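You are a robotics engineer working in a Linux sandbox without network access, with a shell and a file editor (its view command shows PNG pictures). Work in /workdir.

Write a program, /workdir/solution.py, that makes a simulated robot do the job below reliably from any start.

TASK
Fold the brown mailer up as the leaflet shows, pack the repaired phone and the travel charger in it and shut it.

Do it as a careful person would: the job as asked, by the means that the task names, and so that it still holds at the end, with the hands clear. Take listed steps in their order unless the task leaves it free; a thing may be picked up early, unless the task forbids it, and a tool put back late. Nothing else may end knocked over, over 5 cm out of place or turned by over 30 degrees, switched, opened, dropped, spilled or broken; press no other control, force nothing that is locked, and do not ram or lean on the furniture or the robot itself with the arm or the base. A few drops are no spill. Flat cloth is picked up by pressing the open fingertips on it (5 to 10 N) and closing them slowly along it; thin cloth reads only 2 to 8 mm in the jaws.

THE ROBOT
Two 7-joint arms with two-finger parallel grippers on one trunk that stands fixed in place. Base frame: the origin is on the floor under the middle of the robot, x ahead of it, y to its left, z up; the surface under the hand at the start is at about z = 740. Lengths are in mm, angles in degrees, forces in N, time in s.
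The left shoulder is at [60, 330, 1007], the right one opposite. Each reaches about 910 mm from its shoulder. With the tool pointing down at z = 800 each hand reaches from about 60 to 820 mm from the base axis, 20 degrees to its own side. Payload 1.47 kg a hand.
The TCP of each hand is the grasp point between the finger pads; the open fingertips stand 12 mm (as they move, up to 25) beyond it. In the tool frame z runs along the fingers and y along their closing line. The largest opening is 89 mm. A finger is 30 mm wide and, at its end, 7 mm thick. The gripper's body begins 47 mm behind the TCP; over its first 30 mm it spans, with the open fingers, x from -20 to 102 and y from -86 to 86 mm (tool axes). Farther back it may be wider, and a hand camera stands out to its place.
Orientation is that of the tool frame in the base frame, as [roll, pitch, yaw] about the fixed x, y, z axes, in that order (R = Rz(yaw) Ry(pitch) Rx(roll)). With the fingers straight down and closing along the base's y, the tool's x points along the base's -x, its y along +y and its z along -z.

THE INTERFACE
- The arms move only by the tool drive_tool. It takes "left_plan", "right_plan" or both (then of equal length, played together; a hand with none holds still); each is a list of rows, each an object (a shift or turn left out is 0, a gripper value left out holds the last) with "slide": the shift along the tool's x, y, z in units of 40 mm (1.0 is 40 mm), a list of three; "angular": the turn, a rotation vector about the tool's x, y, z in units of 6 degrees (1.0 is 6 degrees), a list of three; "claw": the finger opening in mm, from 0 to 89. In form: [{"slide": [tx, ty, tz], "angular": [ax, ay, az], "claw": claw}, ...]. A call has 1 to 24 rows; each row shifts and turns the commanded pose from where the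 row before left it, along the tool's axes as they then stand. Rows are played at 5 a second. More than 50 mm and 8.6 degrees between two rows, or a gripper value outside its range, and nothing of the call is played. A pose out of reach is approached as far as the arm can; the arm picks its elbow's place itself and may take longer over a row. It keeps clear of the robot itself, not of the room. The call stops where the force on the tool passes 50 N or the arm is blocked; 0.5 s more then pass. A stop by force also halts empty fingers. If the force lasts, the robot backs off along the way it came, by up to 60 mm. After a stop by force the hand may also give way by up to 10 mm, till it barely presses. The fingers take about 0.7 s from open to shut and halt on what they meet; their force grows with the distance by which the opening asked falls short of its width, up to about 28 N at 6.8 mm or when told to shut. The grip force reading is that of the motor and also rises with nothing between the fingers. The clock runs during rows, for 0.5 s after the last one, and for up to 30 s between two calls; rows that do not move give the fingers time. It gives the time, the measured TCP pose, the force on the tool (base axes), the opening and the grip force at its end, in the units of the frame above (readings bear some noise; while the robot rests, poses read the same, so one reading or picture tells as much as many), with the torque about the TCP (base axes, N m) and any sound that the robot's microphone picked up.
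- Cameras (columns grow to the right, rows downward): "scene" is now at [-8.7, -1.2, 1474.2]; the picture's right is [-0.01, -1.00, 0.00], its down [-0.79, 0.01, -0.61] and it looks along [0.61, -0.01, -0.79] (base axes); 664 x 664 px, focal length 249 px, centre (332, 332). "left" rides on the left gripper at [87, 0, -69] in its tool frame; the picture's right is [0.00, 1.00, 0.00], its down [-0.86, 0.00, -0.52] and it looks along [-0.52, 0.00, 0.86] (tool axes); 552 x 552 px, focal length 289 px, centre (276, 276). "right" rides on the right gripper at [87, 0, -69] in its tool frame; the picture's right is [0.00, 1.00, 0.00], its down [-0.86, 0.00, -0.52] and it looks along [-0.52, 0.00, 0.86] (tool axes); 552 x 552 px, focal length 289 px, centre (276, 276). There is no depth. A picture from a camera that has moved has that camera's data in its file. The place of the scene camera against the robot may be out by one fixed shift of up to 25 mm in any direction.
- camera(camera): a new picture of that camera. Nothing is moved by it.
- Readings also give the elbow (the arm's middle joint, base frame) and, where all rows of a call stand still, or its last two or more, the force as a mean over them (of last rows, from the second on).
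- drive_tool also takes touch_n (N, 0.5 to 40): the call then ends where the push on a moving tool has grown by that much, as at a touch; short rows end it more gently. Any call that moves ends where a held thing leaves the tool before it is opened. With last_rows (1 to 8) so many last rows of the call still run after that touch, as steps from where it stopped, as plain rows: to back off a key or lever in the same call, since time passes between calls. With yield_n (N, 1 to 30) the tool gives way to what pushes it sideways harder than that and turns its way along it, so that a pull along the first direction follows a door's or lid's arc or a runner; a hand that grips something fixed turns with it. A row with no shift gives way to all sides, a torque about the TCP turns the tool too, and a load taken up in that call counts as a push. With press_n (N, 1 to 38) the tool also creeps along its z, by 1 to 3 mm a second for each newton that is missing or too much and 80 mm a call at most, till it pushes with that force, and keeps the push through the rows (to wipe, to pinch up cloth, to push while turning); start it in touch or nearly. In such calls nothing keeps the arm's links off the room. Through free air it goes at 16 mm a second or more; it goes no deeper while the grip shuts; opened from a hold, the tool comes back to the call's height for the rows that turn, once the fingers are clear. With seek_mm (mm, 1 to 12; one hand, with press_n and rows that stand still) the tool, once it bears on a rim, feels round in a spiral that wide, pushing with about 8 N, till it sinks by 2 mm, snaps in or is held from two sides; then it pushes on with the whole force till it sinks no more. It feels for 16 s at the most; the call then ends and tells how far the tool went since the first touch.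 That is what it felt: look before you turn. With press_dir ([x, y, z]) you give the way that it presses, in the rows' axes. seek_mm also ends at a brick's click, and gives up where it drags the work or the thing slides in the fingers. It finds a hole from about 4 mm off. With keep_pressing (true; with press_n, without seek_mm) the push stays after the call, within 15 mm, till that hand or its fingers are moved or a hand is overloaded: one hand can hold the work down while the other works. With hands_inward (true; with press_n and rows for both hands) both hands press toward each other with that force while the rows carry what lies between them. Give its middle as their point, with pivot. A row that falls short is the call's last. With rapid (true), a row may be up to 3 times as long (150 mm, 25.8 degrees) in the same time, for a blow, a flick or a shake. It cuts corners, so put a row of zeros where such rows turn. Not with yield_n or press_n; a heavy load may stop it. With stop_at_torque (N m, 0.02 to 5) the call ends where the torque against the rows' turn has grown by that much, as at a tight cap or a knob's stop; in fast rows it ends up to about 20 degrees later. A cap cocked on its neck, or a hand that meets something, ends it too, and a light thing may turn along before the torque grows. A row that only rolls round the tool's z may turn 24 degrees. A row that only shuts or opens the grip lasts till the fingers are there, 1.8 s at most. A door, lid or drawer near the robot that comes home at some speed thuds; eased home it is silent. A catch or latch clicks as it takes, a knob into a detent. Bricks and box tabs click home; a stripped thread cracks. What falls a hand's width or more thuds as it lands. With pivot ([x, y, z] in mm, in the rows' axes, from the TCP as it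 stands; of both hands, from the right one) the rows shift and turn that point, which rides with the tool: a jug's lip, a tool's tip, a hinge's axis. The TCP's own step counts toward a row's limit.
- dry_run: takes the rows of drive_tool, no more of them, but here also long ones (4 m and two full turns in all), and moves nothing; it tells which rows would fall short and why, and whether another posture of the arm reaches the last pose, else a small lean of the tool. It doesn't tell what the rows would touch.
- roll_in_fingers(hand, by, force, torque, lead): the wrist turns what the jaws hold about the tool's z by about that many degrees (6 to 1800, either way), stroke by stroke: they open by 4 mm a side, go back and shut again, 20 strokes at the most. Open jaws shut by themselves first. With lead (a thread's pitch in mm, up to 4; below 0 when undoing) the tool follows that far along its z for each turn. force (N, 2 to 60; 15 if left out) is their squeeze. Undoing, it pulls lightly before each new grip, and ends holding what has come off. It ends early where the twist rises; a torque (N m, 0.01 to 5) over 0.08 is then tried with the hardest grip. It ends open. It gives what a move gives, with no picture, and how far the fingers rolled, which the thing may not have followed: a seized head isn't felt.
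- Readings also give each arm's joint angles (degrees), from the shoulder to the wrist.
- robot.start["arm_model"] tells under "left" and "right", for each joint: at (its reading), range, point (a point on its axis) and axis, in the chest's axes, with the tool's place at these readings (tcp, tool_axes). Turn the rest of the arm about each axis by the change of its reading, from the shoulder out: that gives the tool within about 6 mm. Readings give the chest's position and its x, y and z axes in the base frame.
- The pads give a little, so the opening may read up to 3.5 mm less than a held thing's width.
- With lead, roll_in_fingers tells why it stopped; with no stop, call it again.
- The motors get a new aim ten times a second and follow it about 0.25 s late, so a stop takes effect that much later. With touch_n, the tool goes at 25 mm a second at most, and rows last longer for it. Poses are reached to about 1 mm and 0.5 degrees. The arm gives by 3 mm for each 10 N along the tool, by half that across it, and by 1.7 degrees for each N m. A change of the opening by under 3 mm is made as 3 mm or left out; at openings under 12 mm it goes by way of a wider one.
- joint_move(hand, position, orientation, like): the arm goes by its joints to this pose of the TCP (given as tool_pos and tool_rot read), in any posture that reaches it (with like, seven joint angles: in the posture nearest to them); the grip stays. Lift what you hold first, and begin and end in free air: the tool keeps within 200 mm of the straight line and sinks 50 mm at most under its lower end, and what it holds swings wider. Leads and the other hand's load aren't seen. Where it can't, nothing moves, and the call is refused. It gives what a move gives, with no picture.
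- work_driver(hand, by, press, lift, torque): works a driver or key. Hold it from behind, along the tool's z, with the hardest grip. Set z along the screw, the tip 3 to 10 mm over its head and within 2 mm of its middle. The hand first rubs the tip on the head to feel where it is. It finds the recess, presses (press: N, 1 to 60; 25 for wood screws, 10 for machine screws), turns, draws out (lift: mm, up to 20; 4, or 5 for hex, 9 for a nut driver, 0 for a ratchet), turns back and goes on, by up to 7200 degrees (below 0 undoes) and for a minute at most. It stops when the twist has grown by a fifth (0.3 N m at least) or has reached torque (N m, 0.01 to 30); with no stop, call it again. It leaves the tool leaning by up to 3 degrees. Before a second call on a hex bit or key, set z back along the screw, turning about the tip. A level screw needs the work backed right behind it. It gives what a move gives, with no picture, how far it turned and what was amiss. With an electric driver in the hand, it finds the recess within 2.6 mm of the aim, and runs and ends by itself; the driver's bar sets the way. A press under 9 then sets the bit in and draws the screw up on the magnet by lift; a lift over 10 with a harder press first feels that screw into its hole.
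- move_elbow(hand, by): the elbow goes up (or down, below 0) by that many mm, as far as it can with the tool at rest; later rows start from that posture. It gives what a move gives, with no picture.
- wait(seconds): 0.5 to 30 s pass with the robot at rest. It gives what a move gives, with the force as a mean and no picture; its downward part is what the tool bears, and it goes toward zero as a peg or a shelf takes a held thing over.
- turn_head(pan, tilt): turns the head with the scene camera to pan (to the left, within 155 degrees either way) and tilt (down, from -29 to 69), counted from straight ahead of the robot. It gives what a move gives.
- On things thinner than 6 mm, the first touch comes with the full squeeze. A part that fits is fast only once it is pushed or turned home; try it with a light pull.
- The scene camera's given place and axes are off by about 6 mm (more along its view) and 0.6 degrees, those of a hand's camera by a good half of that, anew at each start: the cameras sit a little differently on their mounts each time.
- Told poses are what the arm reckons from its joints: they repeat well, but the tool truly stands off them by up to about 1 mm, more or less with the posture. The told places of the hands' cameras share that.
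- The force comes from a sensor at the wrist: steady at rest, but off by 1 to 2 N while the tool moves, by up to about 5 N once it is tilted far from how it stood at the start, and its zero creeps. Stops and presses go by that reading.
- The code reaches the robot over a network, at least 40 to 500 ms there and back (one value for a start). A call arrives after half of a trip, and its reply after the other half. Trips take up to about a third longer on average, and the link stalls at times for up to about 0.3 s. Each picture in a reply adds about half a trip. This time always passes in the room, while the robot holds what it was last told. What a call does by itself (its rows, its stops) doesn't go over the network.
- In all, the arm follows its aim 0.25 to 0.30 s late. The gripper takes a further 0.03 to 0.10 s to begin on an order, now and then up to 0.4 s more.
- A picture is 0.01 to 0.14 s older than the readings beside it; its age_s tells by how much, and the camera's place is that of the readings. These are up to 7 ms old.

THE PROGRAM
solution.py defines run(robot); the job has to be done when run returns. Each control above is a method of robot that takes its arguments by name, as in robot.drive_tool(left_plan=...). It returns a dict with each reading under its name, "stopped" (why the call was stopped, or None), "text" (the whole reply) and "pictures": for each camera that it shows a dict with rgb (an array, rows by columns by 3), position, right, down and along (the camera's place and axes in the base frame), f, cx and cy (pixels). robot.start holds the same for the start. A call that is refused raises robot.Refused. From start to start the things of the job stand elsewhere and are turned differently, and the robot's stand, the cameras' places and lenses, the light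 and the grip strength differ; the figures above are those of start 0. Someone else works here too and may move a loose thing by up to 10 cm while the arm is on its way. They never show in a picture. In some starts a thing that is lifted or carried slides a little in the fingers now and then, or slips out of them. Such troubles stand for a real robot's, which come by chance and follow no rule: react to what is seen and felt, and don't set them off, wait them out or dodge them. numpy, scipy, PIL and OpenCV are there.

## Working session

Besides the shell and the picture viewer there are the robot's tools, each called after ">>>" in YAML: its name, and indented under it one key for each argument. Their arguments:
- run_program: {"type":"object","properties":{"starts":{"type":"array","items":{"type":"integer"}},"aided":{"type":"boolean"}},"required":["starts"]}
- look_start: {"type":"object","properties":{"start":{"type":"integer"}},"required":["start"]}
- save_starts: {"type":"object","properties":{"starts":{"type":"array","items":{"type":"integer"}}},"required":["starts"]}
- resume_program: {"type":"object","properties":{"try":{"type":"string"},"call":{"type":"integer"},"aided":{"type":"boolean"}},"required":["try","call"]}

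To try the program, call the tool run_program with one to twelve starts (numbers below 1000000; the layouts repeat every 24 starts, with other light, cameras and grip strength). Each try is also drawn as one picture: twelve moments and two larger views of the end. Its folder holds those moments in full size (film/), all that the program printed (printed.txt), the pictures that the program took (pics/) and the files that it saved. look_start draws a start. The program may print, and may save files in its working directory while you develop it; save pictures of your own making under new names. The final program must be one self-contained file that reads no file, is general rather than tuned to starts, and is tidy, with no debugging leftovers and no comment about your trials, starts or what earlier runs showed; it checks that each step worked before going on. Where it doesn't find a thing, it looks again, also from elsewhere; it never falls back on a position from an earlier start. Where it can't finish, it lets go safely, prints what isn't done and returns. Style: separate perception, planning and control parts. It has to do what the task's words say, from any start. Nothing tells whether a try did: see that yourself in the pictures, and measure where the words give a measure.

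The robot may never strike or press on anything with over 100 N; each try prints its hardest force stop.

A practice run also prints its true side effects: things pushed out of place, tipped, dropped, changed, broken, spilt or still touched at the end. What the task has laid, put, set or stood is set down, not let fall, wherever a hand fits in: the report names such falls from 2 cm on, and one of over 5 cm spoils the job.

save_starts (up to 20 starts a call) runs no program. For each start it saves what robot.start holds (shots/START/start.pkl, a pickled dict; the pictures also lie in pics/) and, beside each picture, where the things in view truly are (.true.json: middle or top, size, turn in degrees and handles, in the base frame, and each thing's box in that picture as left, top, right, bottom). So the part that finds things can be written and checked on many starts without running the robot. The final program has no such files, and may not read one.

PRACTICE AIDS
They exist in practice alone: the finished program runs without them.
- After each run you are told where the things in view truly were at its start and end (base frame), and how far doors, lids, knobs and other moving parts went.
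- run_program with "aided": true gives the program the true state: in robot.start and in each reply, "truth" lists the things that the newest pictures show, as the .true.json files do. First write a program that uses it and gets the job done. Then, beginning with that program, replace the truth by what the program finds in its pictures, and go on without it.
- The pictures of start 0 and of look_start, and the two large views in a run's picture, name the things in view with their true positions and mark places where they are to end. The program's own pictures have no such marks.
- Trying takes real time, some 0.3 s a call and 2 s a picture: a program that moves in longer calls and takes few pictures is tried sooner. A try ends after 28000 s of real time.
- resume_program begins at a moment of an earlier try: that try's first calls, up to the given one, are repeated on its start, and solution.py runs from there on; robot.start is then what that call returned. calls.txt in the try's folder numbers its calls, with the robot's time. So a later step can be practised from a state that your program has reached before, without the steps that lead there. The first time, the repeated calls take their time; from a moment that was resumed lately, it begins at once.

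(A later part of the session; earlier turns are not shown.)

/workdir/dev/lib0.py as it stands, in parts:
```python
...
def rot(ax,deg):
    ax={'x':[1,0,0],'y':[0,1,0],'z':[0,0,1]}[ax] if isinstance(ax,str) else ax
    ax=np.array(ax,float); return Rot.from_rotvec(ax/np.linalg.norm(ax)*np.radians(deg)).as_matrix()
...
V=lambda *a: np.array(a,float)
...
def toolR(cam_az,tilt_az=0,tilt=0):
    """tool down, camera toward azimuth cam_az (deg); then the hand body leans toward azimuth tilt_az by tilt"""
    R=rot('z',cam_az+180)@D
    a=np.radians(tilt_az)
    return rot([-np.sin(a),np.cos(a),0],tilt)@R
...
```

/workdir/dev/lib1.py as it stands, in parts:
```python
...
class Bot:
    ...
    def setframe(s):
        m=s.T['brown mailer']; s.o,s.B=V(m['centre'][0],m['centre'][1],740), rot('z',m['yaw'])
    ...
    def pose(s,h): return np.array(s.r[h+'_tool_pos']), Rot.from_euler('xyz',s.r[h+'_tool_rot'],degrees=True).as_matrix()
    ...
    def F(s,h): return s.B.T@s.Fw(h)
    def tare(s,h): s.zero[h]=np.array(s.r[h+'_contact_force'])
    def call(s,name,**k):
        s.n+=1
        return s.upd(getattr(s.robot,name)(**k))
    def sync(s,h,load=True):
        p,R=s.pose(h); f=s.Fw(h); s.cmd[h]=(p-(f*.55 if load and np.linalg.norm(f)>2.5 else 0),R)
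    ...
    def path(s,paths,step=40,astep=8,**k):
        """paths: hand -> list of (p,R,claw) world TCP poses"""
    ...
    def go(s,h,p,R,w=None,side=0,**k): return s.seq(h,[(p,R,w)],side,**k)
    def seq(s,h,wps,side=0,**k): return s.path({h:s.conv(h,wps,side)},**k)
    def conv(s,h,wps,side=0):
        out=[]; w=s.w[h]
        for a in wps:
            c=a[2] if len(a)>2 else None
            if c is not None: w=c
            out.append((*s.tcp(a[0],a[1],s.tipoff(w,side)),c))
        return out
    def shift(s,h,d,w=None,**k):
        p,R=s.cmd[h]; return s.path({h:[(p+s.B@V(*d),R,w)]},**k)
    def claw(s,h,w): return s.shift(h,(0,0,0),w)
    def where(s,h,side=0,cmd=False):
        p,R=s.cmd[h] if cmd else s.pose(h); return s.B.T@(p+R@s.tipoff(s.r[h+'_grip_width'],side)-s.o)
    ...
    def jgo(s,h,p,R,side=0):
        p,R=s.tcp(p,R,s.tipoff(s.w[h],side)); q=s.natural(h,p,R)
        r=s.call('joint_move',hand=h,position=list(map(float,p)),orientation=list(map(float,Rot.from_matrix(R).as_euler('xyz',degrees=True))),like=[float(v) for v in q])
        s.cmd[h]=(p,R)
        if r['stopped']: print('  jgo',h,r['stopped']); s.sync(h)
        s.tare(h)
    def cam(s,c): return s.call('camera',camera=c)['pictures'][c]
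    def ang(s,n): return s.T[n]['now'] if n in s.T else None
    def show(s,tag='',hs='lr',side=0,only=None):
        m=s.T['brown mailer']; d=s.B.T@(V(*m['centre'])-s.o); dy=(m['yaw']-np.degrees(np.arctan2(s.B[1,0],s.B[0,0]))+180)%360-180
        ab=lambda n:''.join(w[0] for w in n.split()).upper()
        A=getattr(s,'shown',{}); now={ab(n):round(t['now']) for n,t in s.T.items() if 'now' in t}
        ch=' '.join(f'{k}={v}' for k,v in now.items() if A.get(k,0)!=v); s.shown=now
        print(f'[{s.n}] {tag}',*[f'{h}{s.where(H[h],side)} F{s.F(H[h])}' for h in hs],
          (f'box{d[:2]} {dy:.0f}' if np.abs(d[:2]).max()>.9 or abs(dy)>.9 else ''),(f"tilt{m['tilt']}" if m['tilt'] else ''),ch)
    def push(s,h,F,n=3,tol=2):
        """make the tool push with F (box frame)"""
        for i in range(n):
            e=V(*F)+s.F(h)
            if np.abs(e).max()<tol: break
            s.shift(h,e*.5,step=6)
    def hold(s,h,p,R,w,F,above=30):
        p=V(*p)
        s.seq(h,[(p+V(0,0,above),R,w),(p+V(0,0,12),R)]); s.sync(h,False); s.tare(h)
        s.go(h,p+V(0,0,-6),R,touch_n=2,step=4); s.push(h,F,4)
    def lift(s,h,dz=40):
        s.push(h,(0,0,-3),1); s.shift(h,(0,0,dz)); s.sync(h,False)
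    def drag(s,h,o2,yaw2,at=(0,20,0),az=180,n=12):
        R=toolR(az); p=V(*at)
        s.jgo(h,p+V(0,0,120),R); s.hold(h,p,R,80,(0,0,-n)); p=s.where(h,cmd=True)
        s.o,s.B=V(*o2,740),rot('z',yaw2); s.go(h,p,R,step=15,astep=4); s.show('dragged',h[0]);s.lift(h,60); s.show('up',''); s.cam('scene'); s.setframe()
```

View /workdir/runs/023_start9/film.png

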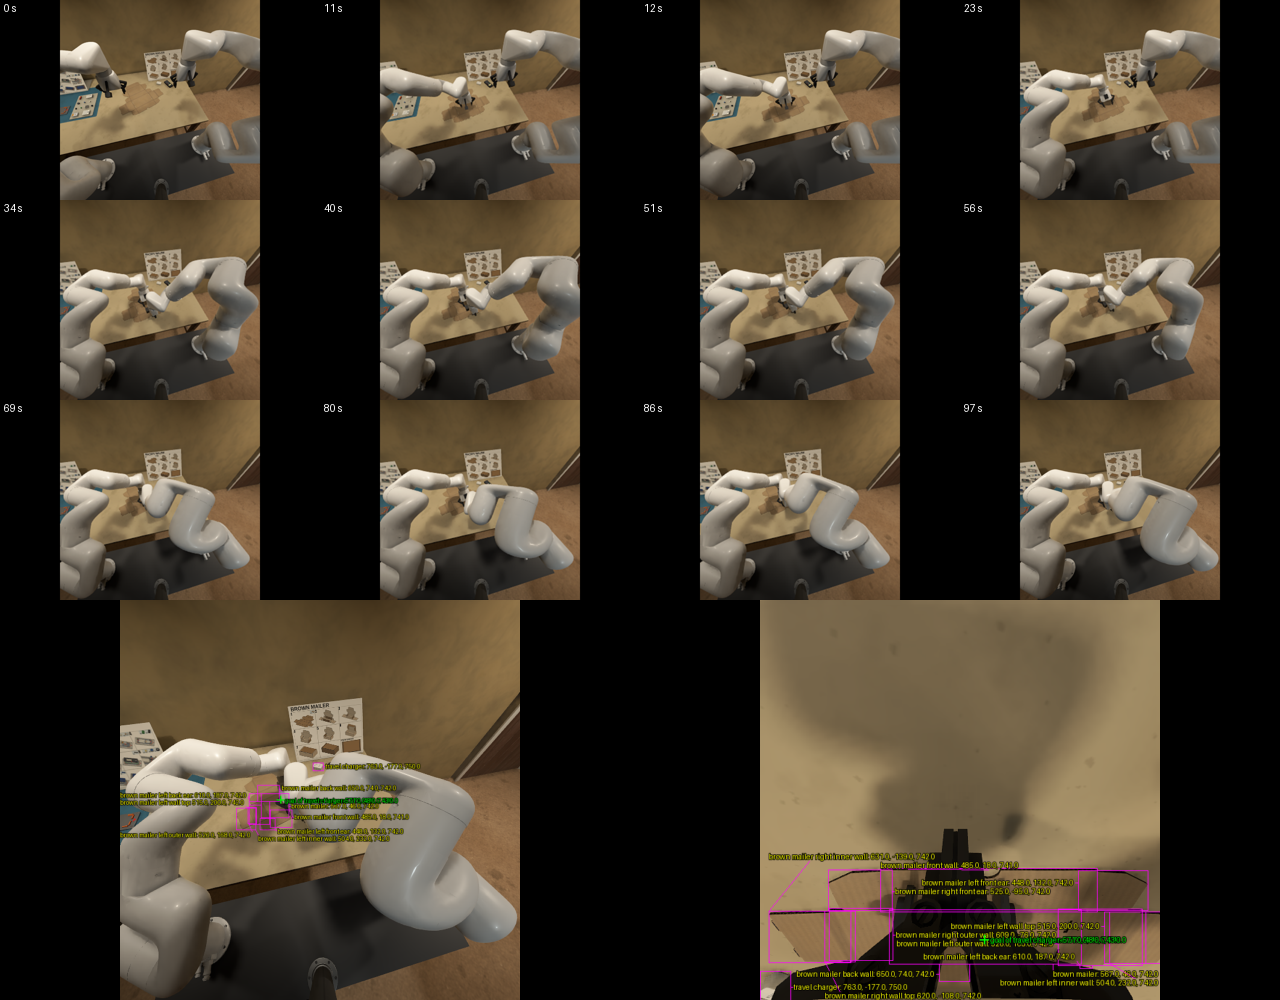

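```bash
cd /workdir; cat > solution.py <<'E'
import sys; sys.path.insert(0,'/workdir/dev')
from lib1 import *
def run(robot):
    b=Bot(robot); X=28
    def S(t): b.show(t,'l'); print('     ',b.r['left_grip_width'],b.r['left_finger_force'],b.r['left_tool_rot'],b.r['left_joint angles'],b.r['left_ft_torque'])
    S('start')
    for i in range(2): b.call('wait',seconds=2); S('w')
    b.jgo('right',(X,-150,100),toolR(0,-90,5)); S('jgo')
    b.go('right',(X,-124,30),toolR(0,-90,5),30); S('go')
    b.go('right',(X,-124,12),toolR(0,-90,5),30); S('go')
    b.cam('right')
E
```

```text
(no output)
```

>>> resume_program:
  try: "023_start9"
  call: 18
  aided: true

```text
start 9: the program ran to its end; ended at 37 s after 6 calls; force stops 0; side effects: mailer is still touched; picture: runs/024_start9/film.png
truly, at the start (base frame, mm): brown mailer middle [566.0, 38.0, 741.0], turned -69.0 degrees; repaired phone middle [728.0, -282.0, 748.0], turned 112.0 degrees; brown mailer inside top [569.0, 40.0, 743.0], turned -69.0 degrees; travel charger middle [763.0, -177.0, 750.0], turned -32.0 degrees; brown mailer left front ear middle [443.0, 120.0, 741.0], turned to -0.0 degrees (shut 90.0, open 0.0); brown mailer left wall top middle [508.0, 191.0, 741.0], turned to 0.0 degrees (shut 90.0, open 0.0); brown mailer left inner wall middle [496.0, 222.0, 741.0], turned to 0.0 degrees (shut 90.0, open 0.0); brown mailer left outer wall middle [520.0, 159.0, 741.0], turned to -0.0 degrees (shut 90.0, open 0.0); brown mailer front wall middle [485.0, 8.0, 741.0], turned to 0.0 degrees (shut 90.0, open 0.0); brown mailer left back ear middle [603.0, 181.0, 741.0], turned to 0.0 degrees (shut 90.0, open 0.0); brown mailer right front ear middle [528.0, -104.0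, 741.0], turned to -0.0 degrees (shut 90.0, open 0.0); brown mailer back wall middle [647.0, 69.0, 741.0], turned to -0.0 degrees (shut 90.0, open 0.0); brown mailer left lid wing middle [688.0, 202.0, 741.0], turned to 0.0 degrees (shut 90.0, open 0.0); brown mailer right inner wall middle [635.0, -145.0, 741.0], turned to 0.0 degrees (shut 90.0, open 0.0); brown mailer right wall top middle [624.0, -114.0, 741.0], turned to 0.0 degrees (shut 90.0, open 0.0); brown mailer lid middle [727.0, 100.0, 741.0], turned to -0.0 degrees (shut 90.0, open 0.0)
truly, at the end (base frame, mm): brown mailer middle [475.0, 9.0, 741.0], turned -78.0 degrees; repaired phone middle [728.0, -282.0, 748.0], turned 112.0 degrees; brown mailer inside top [479.0, 10.0, 743.0], turned -78.0 degrees; travel charger middle [763.0, -177.0, 750.0], turned -32.0 degrees; brown mailer front wall middle [390.0, -9.0, 742.0], turned to 0.1 degrees (shut 90.0, open 0.0); brown mailer back wall middle [560.0, 27.0, 741.0], turned to 0.0 degrees (shut 90.0, open 0.0); brown mailer right front ear middle [417.0, -126.0, 742.0], turned to 0.0 degrees (shut 90.0, open 0.0); brown mailer right outer wall middle [502.0, -117.0, 742.0], turned to 0.0 degrees (shut 90.0, open 0.0); brown mailer right back ear middle [584.0, -90.0, 742.0], turned to 0.0 degrees (shut 90.0, open 0.0); brown mailer right wall top middle [509.0, -150.0, 742.0], turned to -0.0 degrees (shut 90.0, open 0.0); brown mailer left outer wall middle [448.0, 135.0, 742.0], turned to 0.0 degrees (shut 90.0, open 0.0); brown mailer left front ear middle [366.0, 108.0, 742.0], turned to 0.1 degrees (shut 90.0, open 0.0); brown mailer left back ear middle [534.0, 144.0, 742.0], turned to 0.1 degrees (shut 90.0, open 0.0); brown mailer lid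 middle [644.0, 45.0, 741.0], turned to -0.0 degrees (shut 90.0, open 0.0); brown mailer right inner wall middle [516.0, -183.0, 742.0], turned to 0.0 degrees (shut 90.0, open 0.0); brown mailer left wall top middle [441.0, 168.0, 742.0], turned to 0.0 degrees (shut 90.0, open 0.0)
truly, parts that move: brown mailer left front ear turns from 90 (shut) to 0 (open) degrees: -0 at the start, -0 to 0.1 on the way, 0.1 at the end; brown mailer left wall top turns from 90 (shut) to 0 (open) degrees: 0 at the start, 0 to 0 on the way, 0 at the end; brown mailer left inner wall turns from 90 (shut) to 0 (open) degrees: 0 at the start, 0 to 0 on the way, 0 at the end; brown mailer left outer wall turns from 90 (shut) to 0 (open) degrees: -0 at the start, -0 to -0 on the way, 0 at the end; brown mailer front wall turns from 90 (shut) to 0 (open) degrees: 0 at the start, 0 to 0.1 on the way, 0.1 at the end; brown mailer left back ear turns from 90 (shut) to 0 (open) degrees: 0 at the start, 0 to 0.1 on the way, 0.1 at the end; brown mailer right front ear turns from 90 (shut) to 0 (open) degrees: -0 at the start, -0 to -0 on the way, 0 at the end; brown mailer back wall turns from 90 (shut) to 0 (open) degrees: -0 at the start, -0 to -0 on the way, 0 at the end
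[0] start l[22.1 -0.2  8.7] F[-1.3  4.1 32.7]   
      78.5 16.2 [179.1, 28.5, 12.3] [31.7, 45.5, -1.3, 85.3, 21.7, 71.6, 32.1] [0.35, -0.26, 0.25]
[1] w l[22.  -0.2  8.8] F[-1.6  4.  32.6]   
      78.8 16.0 [179.1, 28.5, 12.3] [31.7, 45.5, -1.3, 85.4, 21.8, 71.6, 32.1] [0.29, -0.28, 0.27]
[2] w l[22.  -0.2  8.7] F[-1.5  3.8 32.7]   
      78.8 17.2 [179.0, 28.5, 12.3] [31.7, 45.5, -1.3, 85.4, 21.8, 71.5, 32.0] [0.3, -0.3, 0.27]
[3] jgo l[21.9 -0.3  8.7] F[-1.7  3.6 32.7]   
      78.8 16.1 [179.0, 28.5, 12.2] [31.7, 45.5, -1.3, 85.4, 21.8, 71.5, 32.0] [0.29, -0.29, 0.19]
[4] go l[21.9 -0.3  8.7] F[-1.8  3.9 33. ]   
      78.8 16.7 [179.0, 28.5, 12.1] [31.7, 45.5, -1.3, 85.4, 21.8, 71.5, 32.0] [0.26, -0.27, 0.23]
[5] go l[21.9 -0.3  8.7] F[-2.1  3.5 33.5]   
      78.8 16.4 [179.0, 28.5, 12.1] [31.7, 45.5, -1.3, 85.4, 21.8, 71.5, 32.0] [0.29, -0.29, 0.23]
```

```bash
cd /workdir; python3 - <<'E'
s=open('dev/lib1.py').read()
s=s.replace("""s.go(h,p+V(0,0,-6),R,touch_n=2,step=4); s.push(h,F,4)""","""s.go(h,p+V(0,0,-6),R,touch_n=2,step=4); s.push(h,F,4)
        if keep:
            s.call('drive_tool',**{h+'_plan':[{}]*2},press_n=-F[2],keep_pressing=True,press_dir=[float(v) for v in (s.B@R).T@V(0,0,-1)]); s.sync(h)""").replace("def hold(s,h,p,R,w,F,above=30):","def hold(s,h,p,R,w,F,above=30,keep=True):")
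s=s.replace("s.hold(h,p,R,80,(0,0,-n))","s.hold(h,p,R,89,(0,0,-n),keep=False)").replace("az=180,n=12","az=180,n=20")
s=s.replace("s.go(h,p,R,step=15,astep=4); s.show('dragged',h[0])","s.go(h,p,R,step=15,astep=4); s.show('dragged',h[0])")
open('dev/lib1.py','w').write(s)
E
cat > solution.py <<'E'
import sys; sys.path.insert(0,'/workdir/dev')
from lib1 import *
def run(robot):
    b=Bot(robot); X=28
    b.drag('left',(440,0),-90,az=-90)
    RL=toolR(90,90,30)
    b.jgo('left',(X-10,0,100),RL); b.hold('left',(X-5,0,0),RL,89,(0,-7,-34)); b.setframe(); b.show('hold','l')
    b.jgo('right',(X,-150,100),toolR(0,-90,5))
    for kind,w,lean,pre,n in (('pad',30,7,12,3),('pad',30,7,18,3),('pad',30,7,24,3),('side',0,0,18,3),('side',0,20,18,3)):
        b.setframe()
        if kind=='pad': R=toolR(0,-90,lean); sd=1 if R[1,1]<0 else -1; off=V(0,0,0)
        else:
            if b.w['right']>5: b.go('right',(X,-150,60),toolR(-90,-90,lean),0)
            R=toolR(-90,-90,lean); sd=0; off=V(0,-15,0)
        b.go('right',V(X,-124,30)+off,R,w,sd); b.go('right',V(X,-124,12)+off,R,None,sd); b.tare('right')
        b.go('right',V(X,-123,-5)+off,R,None,sd,touch_n=2,step=2)
        b.shift('right',(0,9,-.5),step=5)
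        b.push('right',(0,pre,-2),4,1.5); b.show(f'{kind} {w} {lean} {pre}','rl',sd)
        p=b.where('right',sd,True); r=60-pre*.55
        def arc(a): t=np.radians(a); return p+V(0,r-r*np.cos(t),r*np.sin(t))
        b.seq('right',[(arc(a),R) for a in np.linspace(0,20,n+1)[1:]],sd); b.show('   up','r',sd)
        if b.ang('front wall')>5:
            b.seq('right',[(arc(a),R) for a in np.linspace(20,45,n+1)[1:]],sd); b.show('   up2','r',sd)
        b.shift('right',(0,-40,10)); b.show('   off','')
        if b.ang('front wall')>8: break
E
```

```text
(no output)
```

>>> run_program:
  starts: [9]
  aided: true

```text
start 9: the program ran to its end; ended at 43 s after 30 calls; force stops 0; side effects: mailer is still touched; picture: runs/025_start9/film.png
truly, at the start (base frame, mm): brown mailer middle [566.0, 38.0, 741.0], turned -69.0 degrees; repaired phone middle [728.0, -282.0, 748.0], turned 112.0 degrees; brown mailer inside top [569.0, 40.0, 743.0], turned -69.0 degrees; travel charger middle [763.0, -177.0, 750.0], turned -32.0 degrees; brown mailer left front ear middle [443.0, 120.0, 741.0], turned to -0.0 degrees (shut 90.0, open 0.0); brown mailer left wall top middle [508.0, 191.0, 741.0], turned to 0.0 degrees (shut 90.0, open 0.0); brown mailer left inner wall middle [496.0, 222.0, 741.0], turned to 0.0 degrees (shut 90.0, open 0.0); brown mailer left outer wall middle [520.0, 159.0, 741.0], turned to -0.0 degrees (shut 90.0, open 0.0); brown mailer front wall middle [485.0, 8.0, 741.0], turned to 0.0 degrees (shut 90.0, open 0.0); brown mailer left back ear middle [603.0, 181.0, 741.0], turned to 0.0 degrees (shut 90.0, open 0.0); brown mailer right front ear middle [528.0, -104.0, 741.0], turned to -0.0 degrees (shut 90.0, open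 0.0); brown mailer back wall middle [647.0, 69.0, 741.0], turned to -0.0 degrees (shut 90.0, open 0.0); brown mailer left lid wing middle [688.0, 202.0, 741.0], turned to 0.0 degrees (shut 90.0, open 0.0); brown mailer right inner wall middle [635.0, -145.0, 741.0], turned to 0.0 degrees (shut 90.0, open 0.0); brown mailer right wall top middle [624.0, -114.0, 741.0], turned to 0.0 degrees (shut 90.0, open 0.0); brown mailer lid middle [727.0, 100.0, 741.0], turned to -0.0 degrees (shut 90.0, open 0.0)
truly, at the end (base frame, mm): brown mailer middle [461.0, 1.0, 741.0], turned -80.0 degrees; repaired phone middle [728.0, -282.0, 748.0], turned 112.0 degrees; brown mailer inside top [465.0, 1.0, 743.0], turned -80.0 degrees; travel charger middle [763.0, -177.0, 750.0], turned -32.0 degrees; brown mailer front wall middle [377.0, -15.0, 749.0], turned to 15.3 degrees (shut 90.0, open 0.0); brown mailer back wall middle [547.0, 16.0, 741.0], turned to 0.0 degrees (shut 90.0, open 0.0); brown mailer right outer wall middle [484.0, -126.0, 742.0], turned to 0.0 degrees (shut 90.0, open 0.0); brown mailer right front ear middle [399.0, -133.0, 749.0], turned to 0.1 degrees (shut 90.0, open 0.0); brown mailer right back ear middle [567.0, -102.0, 742.0], turned to 0.1 degrees (shut 90.0, open 0.0); brown mailer right wall top middle [490.0, -160.0, 742.0], turned to 0.0 degrees (shut 90.0, open 0.0); brown mailer left outer wall middle [438.0, 127.0, 742.0], turned to 0.0 degrees (shut 90.0, open 0.0); brown mailer left back ear middle [524.0, 134.0, 742.0], turned to 0.1 degrees (shut 90.0, open 0.0); brown mailer left front ear middle [357.0, 103.0, 749.0], turned to 0.1 degrees (shut 90.0, open 0.0); brown mailer lid middle [631.0, 31.0, 741.0], turned to -0.0 degrees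 (shut 90.0, open 0.0); brown mailer right inner wall middle [496.0, -192.0, 742.0], turned to 0.0 degrees (shut 90.0, open 0.0); brown mailer left wall top middle [432.0, 161.0, 742.0], turned to -0.0 degrees (shut 90.0, open 0.0)
truly, parts that move: brown mailer left front ear turns from 90 (shut) to 0 (open) degrees: -0 at the start, -0 to 0.1 on the way, 0.1 at the end; brown mailer left wall top turns from 90 (shut) to 0 (open) degrees: 0 at the start, 0 to 0 on the way, -0 at the end; brown mailer left inner wall turns from 90 (shut) to 0 (open) degrees: 0 at the start, 0 to 0 on the way, -0 at the end; brown mailer left outer wall turns from 90 (shut) to 0 (open) degrees: -0 at the start, -0 to 0.1 on the way, 0 at the end; brown mailer front wall turns from 90 (shut) to 0 (open) degrees: 0 at the start, 0 to 40 on the way, 15.3 at the end; brown mailer left back ear turns from 90 (shut) to 0 (open) degrees: 0 at the start, 0 to 0.1 on the way, 0.1 at the end; brown mailer right front ear turns from 90 (shut) to 0 (open) degrees: -0 at the start, -0 to 0.1 on the way, 0.1 at the end; brown mailer back wall turns from 90 (shut) to 0 (open) degrees: -0 at the start, -0 to -0 on the way, 0 at the end
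[8] dragged l[-3.4 26.   0.5] F[-2.6  5.6 17.1] box[-1. 25.] 11  
[10] up box[-1. 21.] 10  
[19] hold l[22.7 -0.5  9.2] F[-1.   5.9 34.6]   
[27] pad 30 7 12 r[  28.  -116.4    0.8] F[  0.1 -11.2   2.4] l[67.3 -0.6  9.7] F[-1.5  5.8 34.3]   
[28]    up r[  27.9 -113.8   16.8] F[-1.4 -9.6 -1.9]   FW=16
[29]    up2 r[  27.9 -101.6   39.6] F[ -0.6 -12.2   4.6]   FW=40
[30]    off   FW=15
```

```bash
cd /workdir; cat > solution.py <<'E'
import sys; sys.path.insert(0,'/workdir/dev')
from lib1 import *
def run(robot):
    b=Bot(robot); h='left'
    b.jgo(h,(0,20,100),toolR(-90))
    for w,lean,n,step in((89,0,8,15),(89,0,20,4),(89,10,20,15),(89,20,8,15),(89,20,20,15),(89,30,20,15),(0,0,20,15),(0,20,20,15)):
        b.setframe(); R=toolR(-90,-90,lean)
        b.hold(h,(0,20,0),R,w,(0,0,-n),keep=False); p=b.where(h,cmd=True); o,B=b.o,b.B
        b.o=o+V(-60,0,0); b.go(h,p,R,step=step); b.show(f'{w} {lean} {n} {step} T','l')
        b.o=o; b.go(h,p,R,step=step); b.show(f'     back','')
        b.B=B@rot('z',-30); b.go(h,p,R,astep=step/3); b.show(f'     R','')
        b.B=B; b.go(h,p,R,astep=step/3)
        b.lift(h,30)
E
```

```text
(no output)
```

>>> run_program:
  starts: [9]
  aided: true

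```text
start 9: the program ran to its end; ended at 124 s after 96 calls; force stops 1, the hardest at 50 N; side effects: none; picture: runs/026_start9/film.png
truly, at the start (base frame, mm): brown mailer middle [566.0, 38.0, 741.0], turned -69.0 degrees; repaired phone middle [728.0, -282.0, 748.0], turned 112.0 degrees; brown mailer inside top [569.0, 40.0, 743.0], turned -69.0 degrees; travel charger middle [763.0, -177.0, 750.0], turned -32.0 degrees; brown mailer left front ear middle [443.0, 120.0, 741.0], turned to -0.0 degrees (shut 90.0, open 0.0); brown mailer left wall top middle [508.0, 191.0, 741.0], turned to 0.0 degrees (shut 90.0, open 0.0); brown mailer left inner wall middle [496.0, 222.0, 741.0], turned to 0.0 degrees (shut 90.0, open 0.0); brown mailer left outer wall middle [520.0, 159.0, 741.0], turned to -0.0 degrees (shut 90.0, open 0.0); brown mailer front wall middle [485.0, 8.0, 741.0], turned to 0.0 degrees (shut 90.0, open 0.0); brown mailer left back ear middle [603.0, 181.0, 741.0], turned to 0.0 degrees (shut 90.0, open 0.0); brown mailer right front ear middle [528.0, -104.0, 741.0], turned to -0.0 degrees (shut 90.0, open 0.0); brown mailer back wall middle [647.0, 69.0, 741.0], turned to -0.0 degrees (shut 90.0, open 0.0); brown mailer left lid wing middle [688.0, 202.0, 741.0], turned to 0.0 degrees (shut 90.0, open 0.0); brown mailer right inner wall middle [635.0, -145.0, 741.0], turned to 0.0 degrees (shut 90.0, open 0.0); brown mailer right wall top middle [624.0, -114.0, 741.0], turned to 0.0 degrees (shut 90.0, open 0.0); brown mailer lid middle [727.0, 100.0, 741.0], turned to -0.0 degrees (shut 90.0, open 0.0)
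truly, at the end (base frame, mm): brown mailer middle [539.0, 13.0, 742.0], turned -77.0 degrees; repaired phone middle [728.0, -282.0, 748.0], turned 112.0 degrees; brown mailer inside top [543.0, 14.0, 743.0], turned -77.0 degrees; travel charger middle [763.0, -177.0, 750.0], turned -32.0 degrees; brown mailer back wall middle [624.0, 33.0, 742.0], turned to -0.0 degrees (shut 90.0, open 0.0); brown mailer front wall middle [455.0, -6.0, 742.0], turned to 0.1 degrees (shut 90.0, open 0.0); brown mailer left outer wall middle [511.0, 139.0, 742.0], turned to 0.0 degrees (shut 90.0, open 0.0); brown mailer right outer wall middle [568.0, -112.0, 742.0], turned to 0.0 degrees (shut 90.0, open 0.0); brown mailer left back ear middle [596.0, 149.0, 742.0], turned to 0.1 degrees (shut 90.0, open 0.0); brown mailer right back ear middle [649.0, -85.0, 742.0], turned to 0.1 degrees (shut 90.0, open 0.0); brown mailer left front ear middle [429.0, 112.0, 742.0], turned to 0.1 degrees (shut 90.0, open 0.0); brown mailer left wall top middle [503.0, 172.0, 742.0], turned to 0.0 degrees (shut 90.0, open 0.0); brown mailer right front ear middle [482.0, -122.0, 742.0], turned to 0.1 degrees (shut 90.0, open 0.0); brown mailer lid middle [707.0, 51.0, 741.0], turned to 0.0 degrees (shut 90.0, open 0.0); brown mailer right wall top middle [575.0, -145.0, 742.0], turned to 0.0 degrees (shut 90.0, open 0.0); brown mailer left inner wall middle [496.0, 205.0, 742.0], turned to 0.0 degrees (shut 90.0, open 0.0)
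truly, parts that move: brown mailer left front ear turns from 90 (shut) to 0 (open) degrees: -0 at the start, -0 to 0.1 on the way, 0.1 at the end; brown mailer left wall top turns from 90 (shut) to 0 (open) degrees: 0 at the start, 0 to 0 on the way, 0 at the end; brown mailer left inner wall turns from 90 (shut) to 0 (open) degrees: 0 at the start, 0 to 0 on the way, 0 at the end; brown mailer left outer wall turns from 90 (shut) to 0 (open) degrees: -0 at the start, -0 to 0.1 on the way, 0 at the end; brown mailer front wall turns from 90 (shut) to 0 (open) degrees: 0 at the start, 0 to 0.1 on the way, 0.1 at the end; brown mailer left back ear turns from 90 (shut) to 0 (open) degrees: 0 at the start, 0 to 0.1 on the way, 0.1 at the end; brown mailer right front ear turns from 90 (shut) to 0 (open) degrees: -0 at the start, -0 to 0.1 on the way, 0.1 at the end; brown mailer back wall turns from 90 (shut) to 0 (open) degrees: -0 at the start, -0 to -0 on the way, -0 at the end
[8] 89 0 8 15 T l[-0.  23.5  2.9] F[0.2 3.3 5.9] box[ 9.6 16.7] -1  
[9]      back box[1.7 1.5] -2  
[10]      R box[0.7 2.1] 28  
  (left tool) stopped in row 7 (left hand): the held t
[21] 89 0 20 4 T l[ 0.8 24.9  1.4] F[ 0.9  7.2 16.1] box[5.1 5.6] 0  
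[22]      back box[ 2.2 -6. ] 0  
[23]      R box[ 4.5 -2.2] 30  
  (left tool) stopped in row 1 (left hand): the held t
[33] 89 10 20 15 T l[ 1.3 25.   4.3] F[ 1.3  6.1 14.9] box[7.4 9.1] -1  
[34]      back box[ 2.8 -4.1] -1  
[35]      R box[ 4.5 -2.2] 29  
  (left tool) stopped in row 1 (left hand): the held t
[43] 89 20 8 15 T l[ 0.7 21.4  8. ] F[0.1 2.1 5.2] box[12.1 27.6] 1  
[44]      back box[4.  9.2] 0  
[45]      R box[0.1 9.2] 29  
[55] 89 20 20 15 T l[ 0.3 23.9  7. ] F[ 0.6  5.8 17.2] box[5.9 8.6] -1  
[56]      back box[ 1.  -6.6] -1  
[57]      R box[ 3.2 -5.5] 29  
[67] 89 30 20 15 T l[ 0.6 25.   9.4] F[ 2.   6.7 16.5] box[8.  9.1] 1  
[68]      back box[ 4.3 -6.5] 0  
[69]      R box[ 6.  -3.7] 29  
  (left tool) stopped in row 1 (left hand): the held t
[80] 0 0 20 15 T l[-0.8 27.7  2.5] F[ 2.1  7.4 16.2] box[ 3.7 16.6] 0  
[81]      back box[ 3.3 -3. ] 0  
[82]      R box[ 4.1 -0. ] 30  
[91] 0 20 20 15 T l[ 1.5 25.2  7.8] F[ 0.7  5.7 18.5] box[ 5.4 15.1] -1  
  STOP ['left'] stopped in row 3 (left hand): the force on the tool passed its limit at 50 N (the readings are from after the stop); the commanded pose is now the mea
[92]      back box[ -6.1 -35.7] -1  
[93]      R box[ 7.  -3.4] 27
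```

```bash
cd /workdir; cat > dev/steps.py <<'E'
from lib1 import *
L,Rt='left','right'
def pol(c,r,a,u):
    """point at radius r, angle a from direction u toward +z, about c"""
    t=np.radians(a); return V(*c)+r*np.cos(t)*V(*u)+r*np.sin(t)*V(0,0,1)
def az(u): return np.degrees(np.arctan2(u[1],u[0]))
def drag2(b,o2,yaw2,pl=(-195,0,0),pr=(195,0,0)):
    P={L:V(*pl),Rt:V(*pr)}; Rw=toolR(0)
    for h in P:
        b.claw(h,0); b.jgo(h,P[h]+V(0,0,80),b.B.T@Rw); b.go(h,P[h]+V(0,0,12),b.B.T@Rw); b.tare(h)
    b.path({h:b.conv(h,[(P[h]+V(0,0,-2),b.B.T@Rw)]) for h in P},step=5)
    o1,y1=b.o,az(b.B[:,0]); ps={h:[] for h in P}
    for t in np.linspace(0,1,8):
        b.o,b.B=o1+(V(*o2,740)-o1)*t,rot('z',y1+(yaw2-y1)*t)
        for h in P: ps[h]+=b.conv(h,[(P[h]+V(0,0,-2),b.B.T@Rw)])
    b.call('drive_tool',left_plan=[{}]*4,right_plan=[{}]*4,press_n=14); b.show('pressed')
    b.path(ps,step=8,press_n=14); b.show('dragged')
    b.path({h:[(b.pose(h)[0]+V(0,0,80),b.pose(h)[1],None)] for h in P}); b.show('up',''); b.cam('scene'); b.setframe()
    for h in P: b.sync(h,False)
def flift(b,h,edge,u,r,amax,cam,pre=12,w=50,lean=6,dwell=0):
    """friction lift of the edge point (outward direction u) about a hinge r behind it"""
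    u=V(*u); e=V(*edge); R=toolR(cam,az(u),lean); sd=1 if R[:,1]@u>0 else -1
    b.go(h,e+u*8+V(0,0,40),R,w,sd); b.go(h,e+u*8+V(0,0,10),R,None,sd); b.sync(h,False); b.tare(h)
    b.go(h,e+u*7+V(0,0,-5),R,None,sd,touch_n=2,step=2)
    b.shift(h,-u*9+V(0,0,-.5),step=5)
    b.push(h,-u*pre+V(0,0,-2),5,1.5); b.show('preload',h[0],sd)
    p=b.where(h,sd,True); r=r-pre*.55; c=p-u*r
    n=int(np.ceil(r*np.radians(amax)/7))
    b.seq(h,[(pol(c,r,a,u),R) for a in np.linspace(0,amax,n+1)[1:]]+[(pol(c,r,amax,u),R)]*dwell,sd); b.show('lifted',h[0],sd)
    b.seq(h,[(pol(c,r+22,amax,u),R),(pol(c,r+22,amax,u)+u*40,R)],sd); b.show('off',''); b.sync(h,False)
def invert(b):
    RL=toolR(90,90,20); b.claw(L,89)
    b.jgo(L,(0,92,100),RL); b.hold(L,(5,90,0),RL,89,(0,-7,-34)); b.setframe(); b.show('hold','l')
    b.jgo(Rt,(30,-135,80),toolR(0,-90,6))
    flift(b,Rt,(30,-117,0),(0,-1,0),173.5,62,0,pre=10,dwell=5)
    b.go(Rt,(60,-170,150),toolR(0,-90,6))
    b.lift(L,80); b.show('released','')
def front(b):
    RL=toolR(90,135,15)
    b.go(L,(-30,25,70),RL); b.hold(L,(-30,25,0),RL,89,(0,-7,-34),above=40); b.show('hold','l'); b.setframe()
    flift(b,Rt,(40,-117,0),(0,-1,0),60.5,55,0,pre=12,dwell=5)
    c=(55,-56.5,1.35); u=(0,-1,0); T=lambda l: toolR(0,-70,l)
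    b.seq(Rt,[((55,-150,60),T(35),0),((55,-135,10),T(35))])
    b.seq(Rt,[(pol(c,45,a,u),T(np.interp(a,(50,130),(35,25)))) for a in range(10,131,10)],step=10); b.show('130')
    b.go(Rt,pol(c,45,138,u),T(25),step=3); b.show('138')
    b.call('wait',seconds=12)
    b.seq(Rt,[(pol(c,45,a,u),T(25)) for a in range(130,49,-10)]+[((55,-130,90),T(25))],step=10); b.show('rest')
E
cat > solution.py <<'E'
import sys; sys.path.insert(0,'/workdir/dev')
from steps import *
def run(robot):
    b=Bot(robot)
    drag2(b,(440,0),-90)
    invert(b)
    front(b)
    b.cam('scene')
E
```

```text
(no output)
```

>>> run_program:
  starts: [9]
  aided: true

```text
start 9: the program ran to its end; ended at 106 s after 59 calls; force stops 0; side effects: mailer is still touched; picture: runs/027_start9/film.png
truly, at the start (base frame, mm): brown mailer middle [566.0, 38.0, 741.0], turned -69.0 degrees; repaired phone middle [728.0, -282.0, 748.0], turned 112.0 degrees; brown mailer inside top [569.0, 40.0, 743.0], turned -69.0 degrees; travel charger middle [763.0, -177.0, 750.0], turned -32.0 degrees; brown mailer left front ear middle [443.0, 120.0, 741.0], turned to -0.0 degrees (shut 90.0, open 0.0); brown mailer left wall top middle [508.0, 191.0, 741.0], turned to 0.0 degrees (shut 90.0, open 0.0); brown mailer left inner wall middle [496.0, 222.0, 741.0], turned to 0.0 degrees (shut 90.0, open 0.0); brown mailer left outer wall middle [520.0, 159.0, 741.0], turned to -0.0 degrees (shut 90.0, open 0.0); brown mailer front wall middle [485.0, 8.0, 741.0], turned to 0.0 degrees (shut 90.0, open 0.0); brown mailer left back ear middle [603.0, 181.0, 741.0], turned to 0.0 degrees (shut 90.0, open 0.0); brown mailer right front ear middle [528.0, -104.0, 741.0], turned to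 -0.0 degrees (shut 90.0, open 0.0); brown mailer back wall middle [647.0, 69.0, 741.0], turned to -0.0 degrees (shut 90.0, open 0.0); brown mailer left lid wing middle [688.0, 202.0, 741.0], turned to 0.0 degrees (shut 90.0, open 0.0); brown mailer right inner wall middle [635.0, -145.0, 741.0], turned to 0.0 degrees (shut 90.0, open 0.0); brown mailer right wall top middle [624.0, -114.0, 741.0], turned to 0.0 degrees (shut 90.0, open 0.0); brown mailer lid middle [727.0, 100.0, 741.0], turned to -0.0 degrees (shut 90.0, open 0.0)
truly, at the end (base frame, mm): brown mailer middle [464.0, -8.0, 741.0], turned -84.0 degrees; repaired phone middle [728.0, -282.0, 748.0], turned 112.0 degrees; brown mailer inside top [468.0, -8.0, 743.0], turned -84.0 degrees; travel charger middle [763.0, -177.0, 750.0], turned -32.0 degrees; brown mailer back wall middle [548.0, 1.0, 753.0], turned to 22.4 degrees (shut 90.0, open 0.0); brown mailer left back ear middle [534.0, 120.0, 753.0], turned to 0.1 degrees (shut 90.0, open 0.0); brown mailer left outer wall middle [450.0, 120.0, 742.0], turned to 0.4 degrees (shut 90.0, open 0.0); brown mailer left wall top middle [446.0, 154.0, 742.0], turned to -0.1 degrees (shut 90.0, open 0.0); brown mailer front wall middle [380.0, -17.0, 753.0], turned to 22.2 degrees (shut 90.0, open 0.0); brown mailer right front ear middle [394.0, -137.0, 753.0], turned to 0.4 degrees (shut 90.0, open 0.0); brown mailer left front ear middle [368.0, 102.0, 753.0], turned to 0.4 degrees (shut 90.0, open 0.0); brown mailer lid middle [627.0, 9.0, 786.0], turned to -0.0 degrees (shut 90.0, open 0.0); brown mailer left lid wing middle [615.0, 118.0, 786.0], turned to 0.2 degrees (shut 90.0, open 0.0); brown mailer left inner wall middle [443.0, 187.0,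 742.0], turned to 0.0 degrees (shut 90.0, open 0.0); brown mailer right back ear middle [560.0, -119.0, 753.0], turned to 0.0 degrees (shut 90.0, open 0.0); brown mailer right outer wall middle [478.0, -137.0, 742.0], turned to 0.5 degrees (shut 90.0, open 0.0)
truly, parts that move: brown mailer left front ear turns from 90 (shut) to 0 (open) degrees: -0 at the start, -0 to 0.4 on the way, 0.4 at the end; brown mailer left wall top turns from 90 (shut) to 0 (open) degrees: 0 at the start, -0.1 to 0 on the way, -0.1 at the end; brown mailer left inner wall turns from 90 (shut) to 0 (open) degrees: 0 at the start, 0 to 0.1 on the way, 0 at the end; brown mailer left outer wall turns from 90 (shut) to 0 (open) degrees: -0 at the start, -0 to 2.4 on the way, 0.4 at the end; brown mailer front wall turns from 90 (shut) to 0 (open) degrees: 0 at the start, 0 to 50.2 on the way, 22.2 at the end; brown mailer left back ear turns from 90 (shut) to 0 (open) degrees: 0 at the start, 0 to 0.1 on the way, 0.1 at the end; brown mailer right front ear turns from 90 (shut) to 0 (open) degrees: -0 at the start, -0 to 0.4 on the way, 0.4 at the end; brown mailer back wall turns from 90 (shut) to 0 (open) degrees: -0 at the start, -0 to 59.1 on the way, 22.4 at the end
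[8] pressed l[-220.    56.2    2.6] F[-1.2 -5.7 12.7] r[143.9 196.7   2.4] F[ 2.4 -6.3 13.8] box[-38. 126.] 21  
[10] dragged l[-196.4    6.7    2.5] F[-4.3  4.6 12.3] r[193.3   8.5   2.6] F[ 0.3  6.2 13.4] box[ 0. 28.] 5  
[11] up box[ 1. 26.] 5  
[21] hold l[ 3.6 88.3  6.5] F[-2.8  3.6 33.7]   
[29] preload r[  29.6 -117.     0.6] F[ 0.2 -9.9  2.5]   
[31] lifted r[ 29.8 -24.5 154.2] F[ 2.5 -5.7  8.2] box[ 0.4 27.1] 0 tilt59 LOW=2 FW=8 BW=59 ROW=2
[32] off box[0.2 2. ] 0 tilt20 FW=1 BW=20
[35] released box[-4.4 -4.6] 0 tilt20 LOW=1 ROW=1
[43] hold l[-36.7  26.   -2.1] F[-3.3  3.6 30.9] box[ 6.6 -4.6] 1  LOW=0 FW=0 BW=22 ROW=0
[50] preload r[  40.5 -116.5    0.4] F[  0.7 -11.    2. ]   
[51] lifted r[ 42.  -93.2  46.8] F[ 3.7 -9.8  5.5] box[0.1 1. ] 0  FW=50
[52] off box[0.1 1. ] 0  FW=22
  SHORT right hand out of reach, approached as far as the arm can: row 4 (row 4: the arm would meet the robot's body; short by 6.0 mm and 4.0 degrees)
  SHORT right hand out of reach, approached as far as the arm can: row 1 (row 1: the arm would meet the robot's body; short by 10.0 mm and 1.0 degrees)
[54] 130 l[-42.5  32.   -2.1] F[-2.6  4.8 30.2] r[  52.1 -145.4   61.3] F[ 0.1 -0.2 -0.2] box[0.1 1. ] 0  
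[56] 138 l[-42.5  31.7  -2.3] F[-2.2  4.9 29.5] r[ 55.4 -22.9  29.8] F[ 0.1 -0.2 -0.1] box[0.1 1. ] 0  
[58] rest l[-42.4  31.5  -2.4] F[-2.6  4.2 30.8] r[  55.9 -129.9   90. ] F[ 0.2 -0.2 -0.2] box[0.1 1. ] 0
```

```bash
cd /workdir; python3 - <<'E'
s=open('dev/steps.py').read()
i=s.index("    c=(55,-56.5,1.35)")
s=s[:i]+'''
def front2(b):
    c=(55,-56.5,1.35); u=(0,-1,0); T=lambda l: toolR(0,-55,l)
    b.seq(Rt,[((55,-140,60),T(28),0),((55,-128,12),T(28))])
    b.seq(Rt,[(pol(c,45,a,u),T(28)) for a in range(14,125,10)],step=10); b.show('124')
    b.go(Rt,pol(c,45,132,u),T(28),step=3); b.show('132')
    b.go(Rt,pol(c,45,138,u),T(28),step=3); b.show('138')
    b.call('wait',seconds=12)
    b.seq(Rt,[(pol(c,45,a,u),T(28)) for a in range(130,49,-10)]+[((75,-110,120),T(28))],step=10); b.show('rest')
def back(b):
    b.lift(L,30); b.setframe()
    RL=toolR(90,90,0)
    b.hold(L,(-30,-5,0),RL,89,(0,0,-20)); b.show('hold','l'); b.setframe()
    c=(122,56.5,1.35); u=(0,1,0); T=toolR(-90,10,48); r=118
    b.seq(Rt,[((180,0,150),toolR(-45,0,40)),(pol(c,r,8,u)+V(50,0,60),T),(pol(c,r,8,u)+V(40,0,0),T),(pol(c,r,8,u),T)]); b.show('under')
    for a0 in (8,28,48):
        b.seq(Rt,[(pol(c,r,a,u),T) for a in range(a0,a0+21,5)],step=12); b.show(f'a{a0+20}')
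    b.cam('scene')
'''
s=s.replace("RL=toolR(90,135,15)","RL=toolR(90,90,10)")
open('dev/steps.py','w').write(s)
E
cat > solution.py <<'E'
import sys; sys.path.insert(0,'/workdir/dev')
from steps import *
def run(robot):
    b=Bot(robot,True)
    front2(b)
    back(b)
E
```

```text
(no output)
```

>>> resume_program:
  try: "027_start9"
  call: 52
  aided: true

```text
start 9: the program ran to its end; ended at 123 s after 22 calls; force stops 0; side effects: mailer is still touched; mailer lid is still touched; mailer right dust is still touched; picture: runs/028_start9/film.png
truly, at the start (base frame, mm): brown mailer middle [566.0, 38.0, 741.0], turned -69.0 degrees; repaired phone middle [728.0, -282.0, 748.0], turned 112.0 degrees; brown mailer inside top [569.0, 40.0, 743.0], turned -69.0 degrees; travel charger middle [763.0, -177.0, 750.0], turned -32.0 degrees; brown mailer left front ear middle [443.0, 120.0, 741.0], turned to -0.0 degrees (shut 90.0, open 0.0); brown mailer left wall top middle [508.0, 191.0, 741.0], turned to 0.0 degrees (shut 90.0, open 0.0); brown mailer left inner wall middle [496.0, 222.0, 741.0], turned to 0.0 degrees (shut 90.0, open 0.0); brown mailer left outer wall middle [520.0, 159.0, 741.0], turned to -0.0 degrees (shut 90.0, open 0.0); brown mailer front wall middle [485.0, 8.0, 741.0], turned to 0.0 degrees (shut 90.0, open 0.0); brown mailer left back ear middle [603.0, 181.0, 741.0], turned to 0.0 degrees (shut 90.0, open 0.0); brown mailer right front ear middle [528.0, -104.0, 741.0], turned to -0.0 degrees (shut 90.0, open 0.0); brown mailer back wall middle [647.0, 69.0, 741.0], turned to -0.0 degrees (shut 90.0, open 0.0); brown mailer left lid wing middle [688.0, 202.0, 741.0], turned to 0.0 degrees (shut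 90.0, open 0.0); brown mailer right inner wall middle [635.0, -145.0, 741.0], turned to 0.0 degrees (shut 90.0, open 0.0); brown mailer right wall top middle [624.0, -114.0, 741.0], turned to 0.0 degrees (shut 90.0, open 0.0); brown mailer lid middle [727.0, 100.0, 741.0], turned to -0.0 degrees (shut 90.0, open 0.0)
truly, at the end (base frame, mm): brown mailer middle [454.0, -7.0, 741.0], turned -83.0 degrees; repaired phone middle [728.0, -282.0, 748.0], turned 112.0 degrees; brown mailer inside top [458.0, -6.0, 743.0], turned -83.0 degrees; travel charger middle [763.0, -177.0, 750.0], turned -32.0 degrees; brown mailer right lid wing middle [561.0, -99.0, 851.0], turned to 40.4 degrees (shut 90.0, open 0.0); brown mailer front wall middle [394.0, -14.0, 772.0], turned to 83.6 degrees (shut 90.0, open 0.0); brown mailer back wall middle [525.0, 1.0, 768.0], turned to 60.5 degrees (shut 90.0, open 0.0); brown mailer left outer wall middle [439.0, 121.0, 742.0], turned to 0.0 degrees (shut 90.0, open 0.0); brown mailer right back ear middle [538.0, -118.0, 767.0], turned to 0.0 degrees (shut 90.0, open 0.0); brown mailer left front ear middle [380.0, 105.0, 770.0], turned to -0.9 degrees (shut 90.0, open 0.0); brown mailer left back ear middle [510.0, 120.0, 767.0], turned to 0.1 degrees (shut 90.0, open 0.0); brown mailer left wall top middle [435.0, 155.0, 742.0], turned to -0.1 degrees (shut 90.0, open 0.0); brown mailer lid middle [562.0, 6.0, 845.0], turned to 5.7 degrees (shut 90.0, open 0.0); brown mailer tuck flap middle [595.0, 10.0, 920.0], turned to 0.0 degrees (shut 90.0, open 0.0); brown mailer right outer wall middle [469.0, -135.0, 742.0], turned to 0.0 degrees (shut 90.0, open 0.0); brown mailer left lid wing middle [549.0, 115.0, 845.0], turned to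 0.2 degrees (shut 90.0, open 0.0)
truly, parts that move: brown mailer left front ear turns from 90 (shut) to 0 (open) degrees: -0 at the start, -12.2 to 0.4 on the way, -0.9 at the end; brown mailer left wall top turns from 90 (shut) to 0 (open) degrees: 0 at the start, -0.1 to 0 on the way, -0.1 at the end; brown mailer left inner wall turns from 90 (shut) to 0 (open) degrees: 0 at the start, 0 to 0.1 on the way, 0 at the end; brown mailer left outer wall turns from 90 (shut) to 0 (open) degrees: -0 at the start, -0 to 2.4 on the way, 0 at the end; brown mailer front wall turns from 90 (shut) to 0 (open) degrees: 0 at the start, 0 to 140.7 on the way, 83.6 at the end; brown mailer left back ear turns from 90 (shut) to 0 (open) degrees: 0 at the start, 0 to 0.1 on the way, 0.1 at the end; brown mailer right front ear turns from 90 (shut) to 0 (open) degrees: -0 at the start, -12.2 to 0.4 on the way, -0.9 at the end; brown mailer back wall turns from 90 (shut) to 0 (open) degrees: -0 at the start, -0 to 60.5 on the way, 60.5 at the end
[4] 124 l[-42.6  31.1  -2. ] F[-2.2  4.7 32.3] r[ 54.6 -33.2  37.5] F[ 0.8 -4.3  0.7]   BW=22 FW=130
[5] 132 l[-42.6  31.1  -2. ] F[-2.4  5.1 32.8] r[ 54.6 -29.1  34.2] F[ 1.9 -6.1  3.2]   FW=136 RFE=-2 LFE=-2
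[6] 138 l[-42.6  31.1  -2. ] F[-2.2  5.2 32.6] r[ 54.3 -27.3  32.3] F[ 1.5 -8.3  5.5]   FW=140 RFE=-10 LFE=-10
[8] rest l[-42.6  30.9  -2.1] F[-2.6  4.3 33.8] r[  75.  -110.6  119.6] F[0. 0. 0.]   FW=84 RFE=-1 LFE=-1
[17] hold l[-29.5  -4.3   2.5] F[-0.8 -0.3 19.9] box[ 1.8 -2.2] 1  BW=21
[18] under l[-31.8  -1.5   2.7] F[-1.2 -0.8 20.2] r[122.4 173.5  16.2] F[-0.1  1.5 -0.8]   BW=25 RLW=1
[19] a28 l[-31.8  -1.5   2.7] F[-1.2 -0.6 19.7] r[120.8 160.4  55.7] F[ 1.3  1.6 -1.7]   BW=38 L=2 RLW=7
[20] a48 l[-31.8  -1.5   2.7] F[-1.1 -0.3 19.6] r[120.8 134.9  87.8] F[ 0.7  2.  -2.2]   BW=52 L=5 RLW=12
[21] a68 l[-31.7  -1.6   2.7] F[-1.5 -0.7 19.7] r[120.7 101.3 109.9] F[ 0.3  3.4 -1.4]   BW=60 L=6 RLW=40
```

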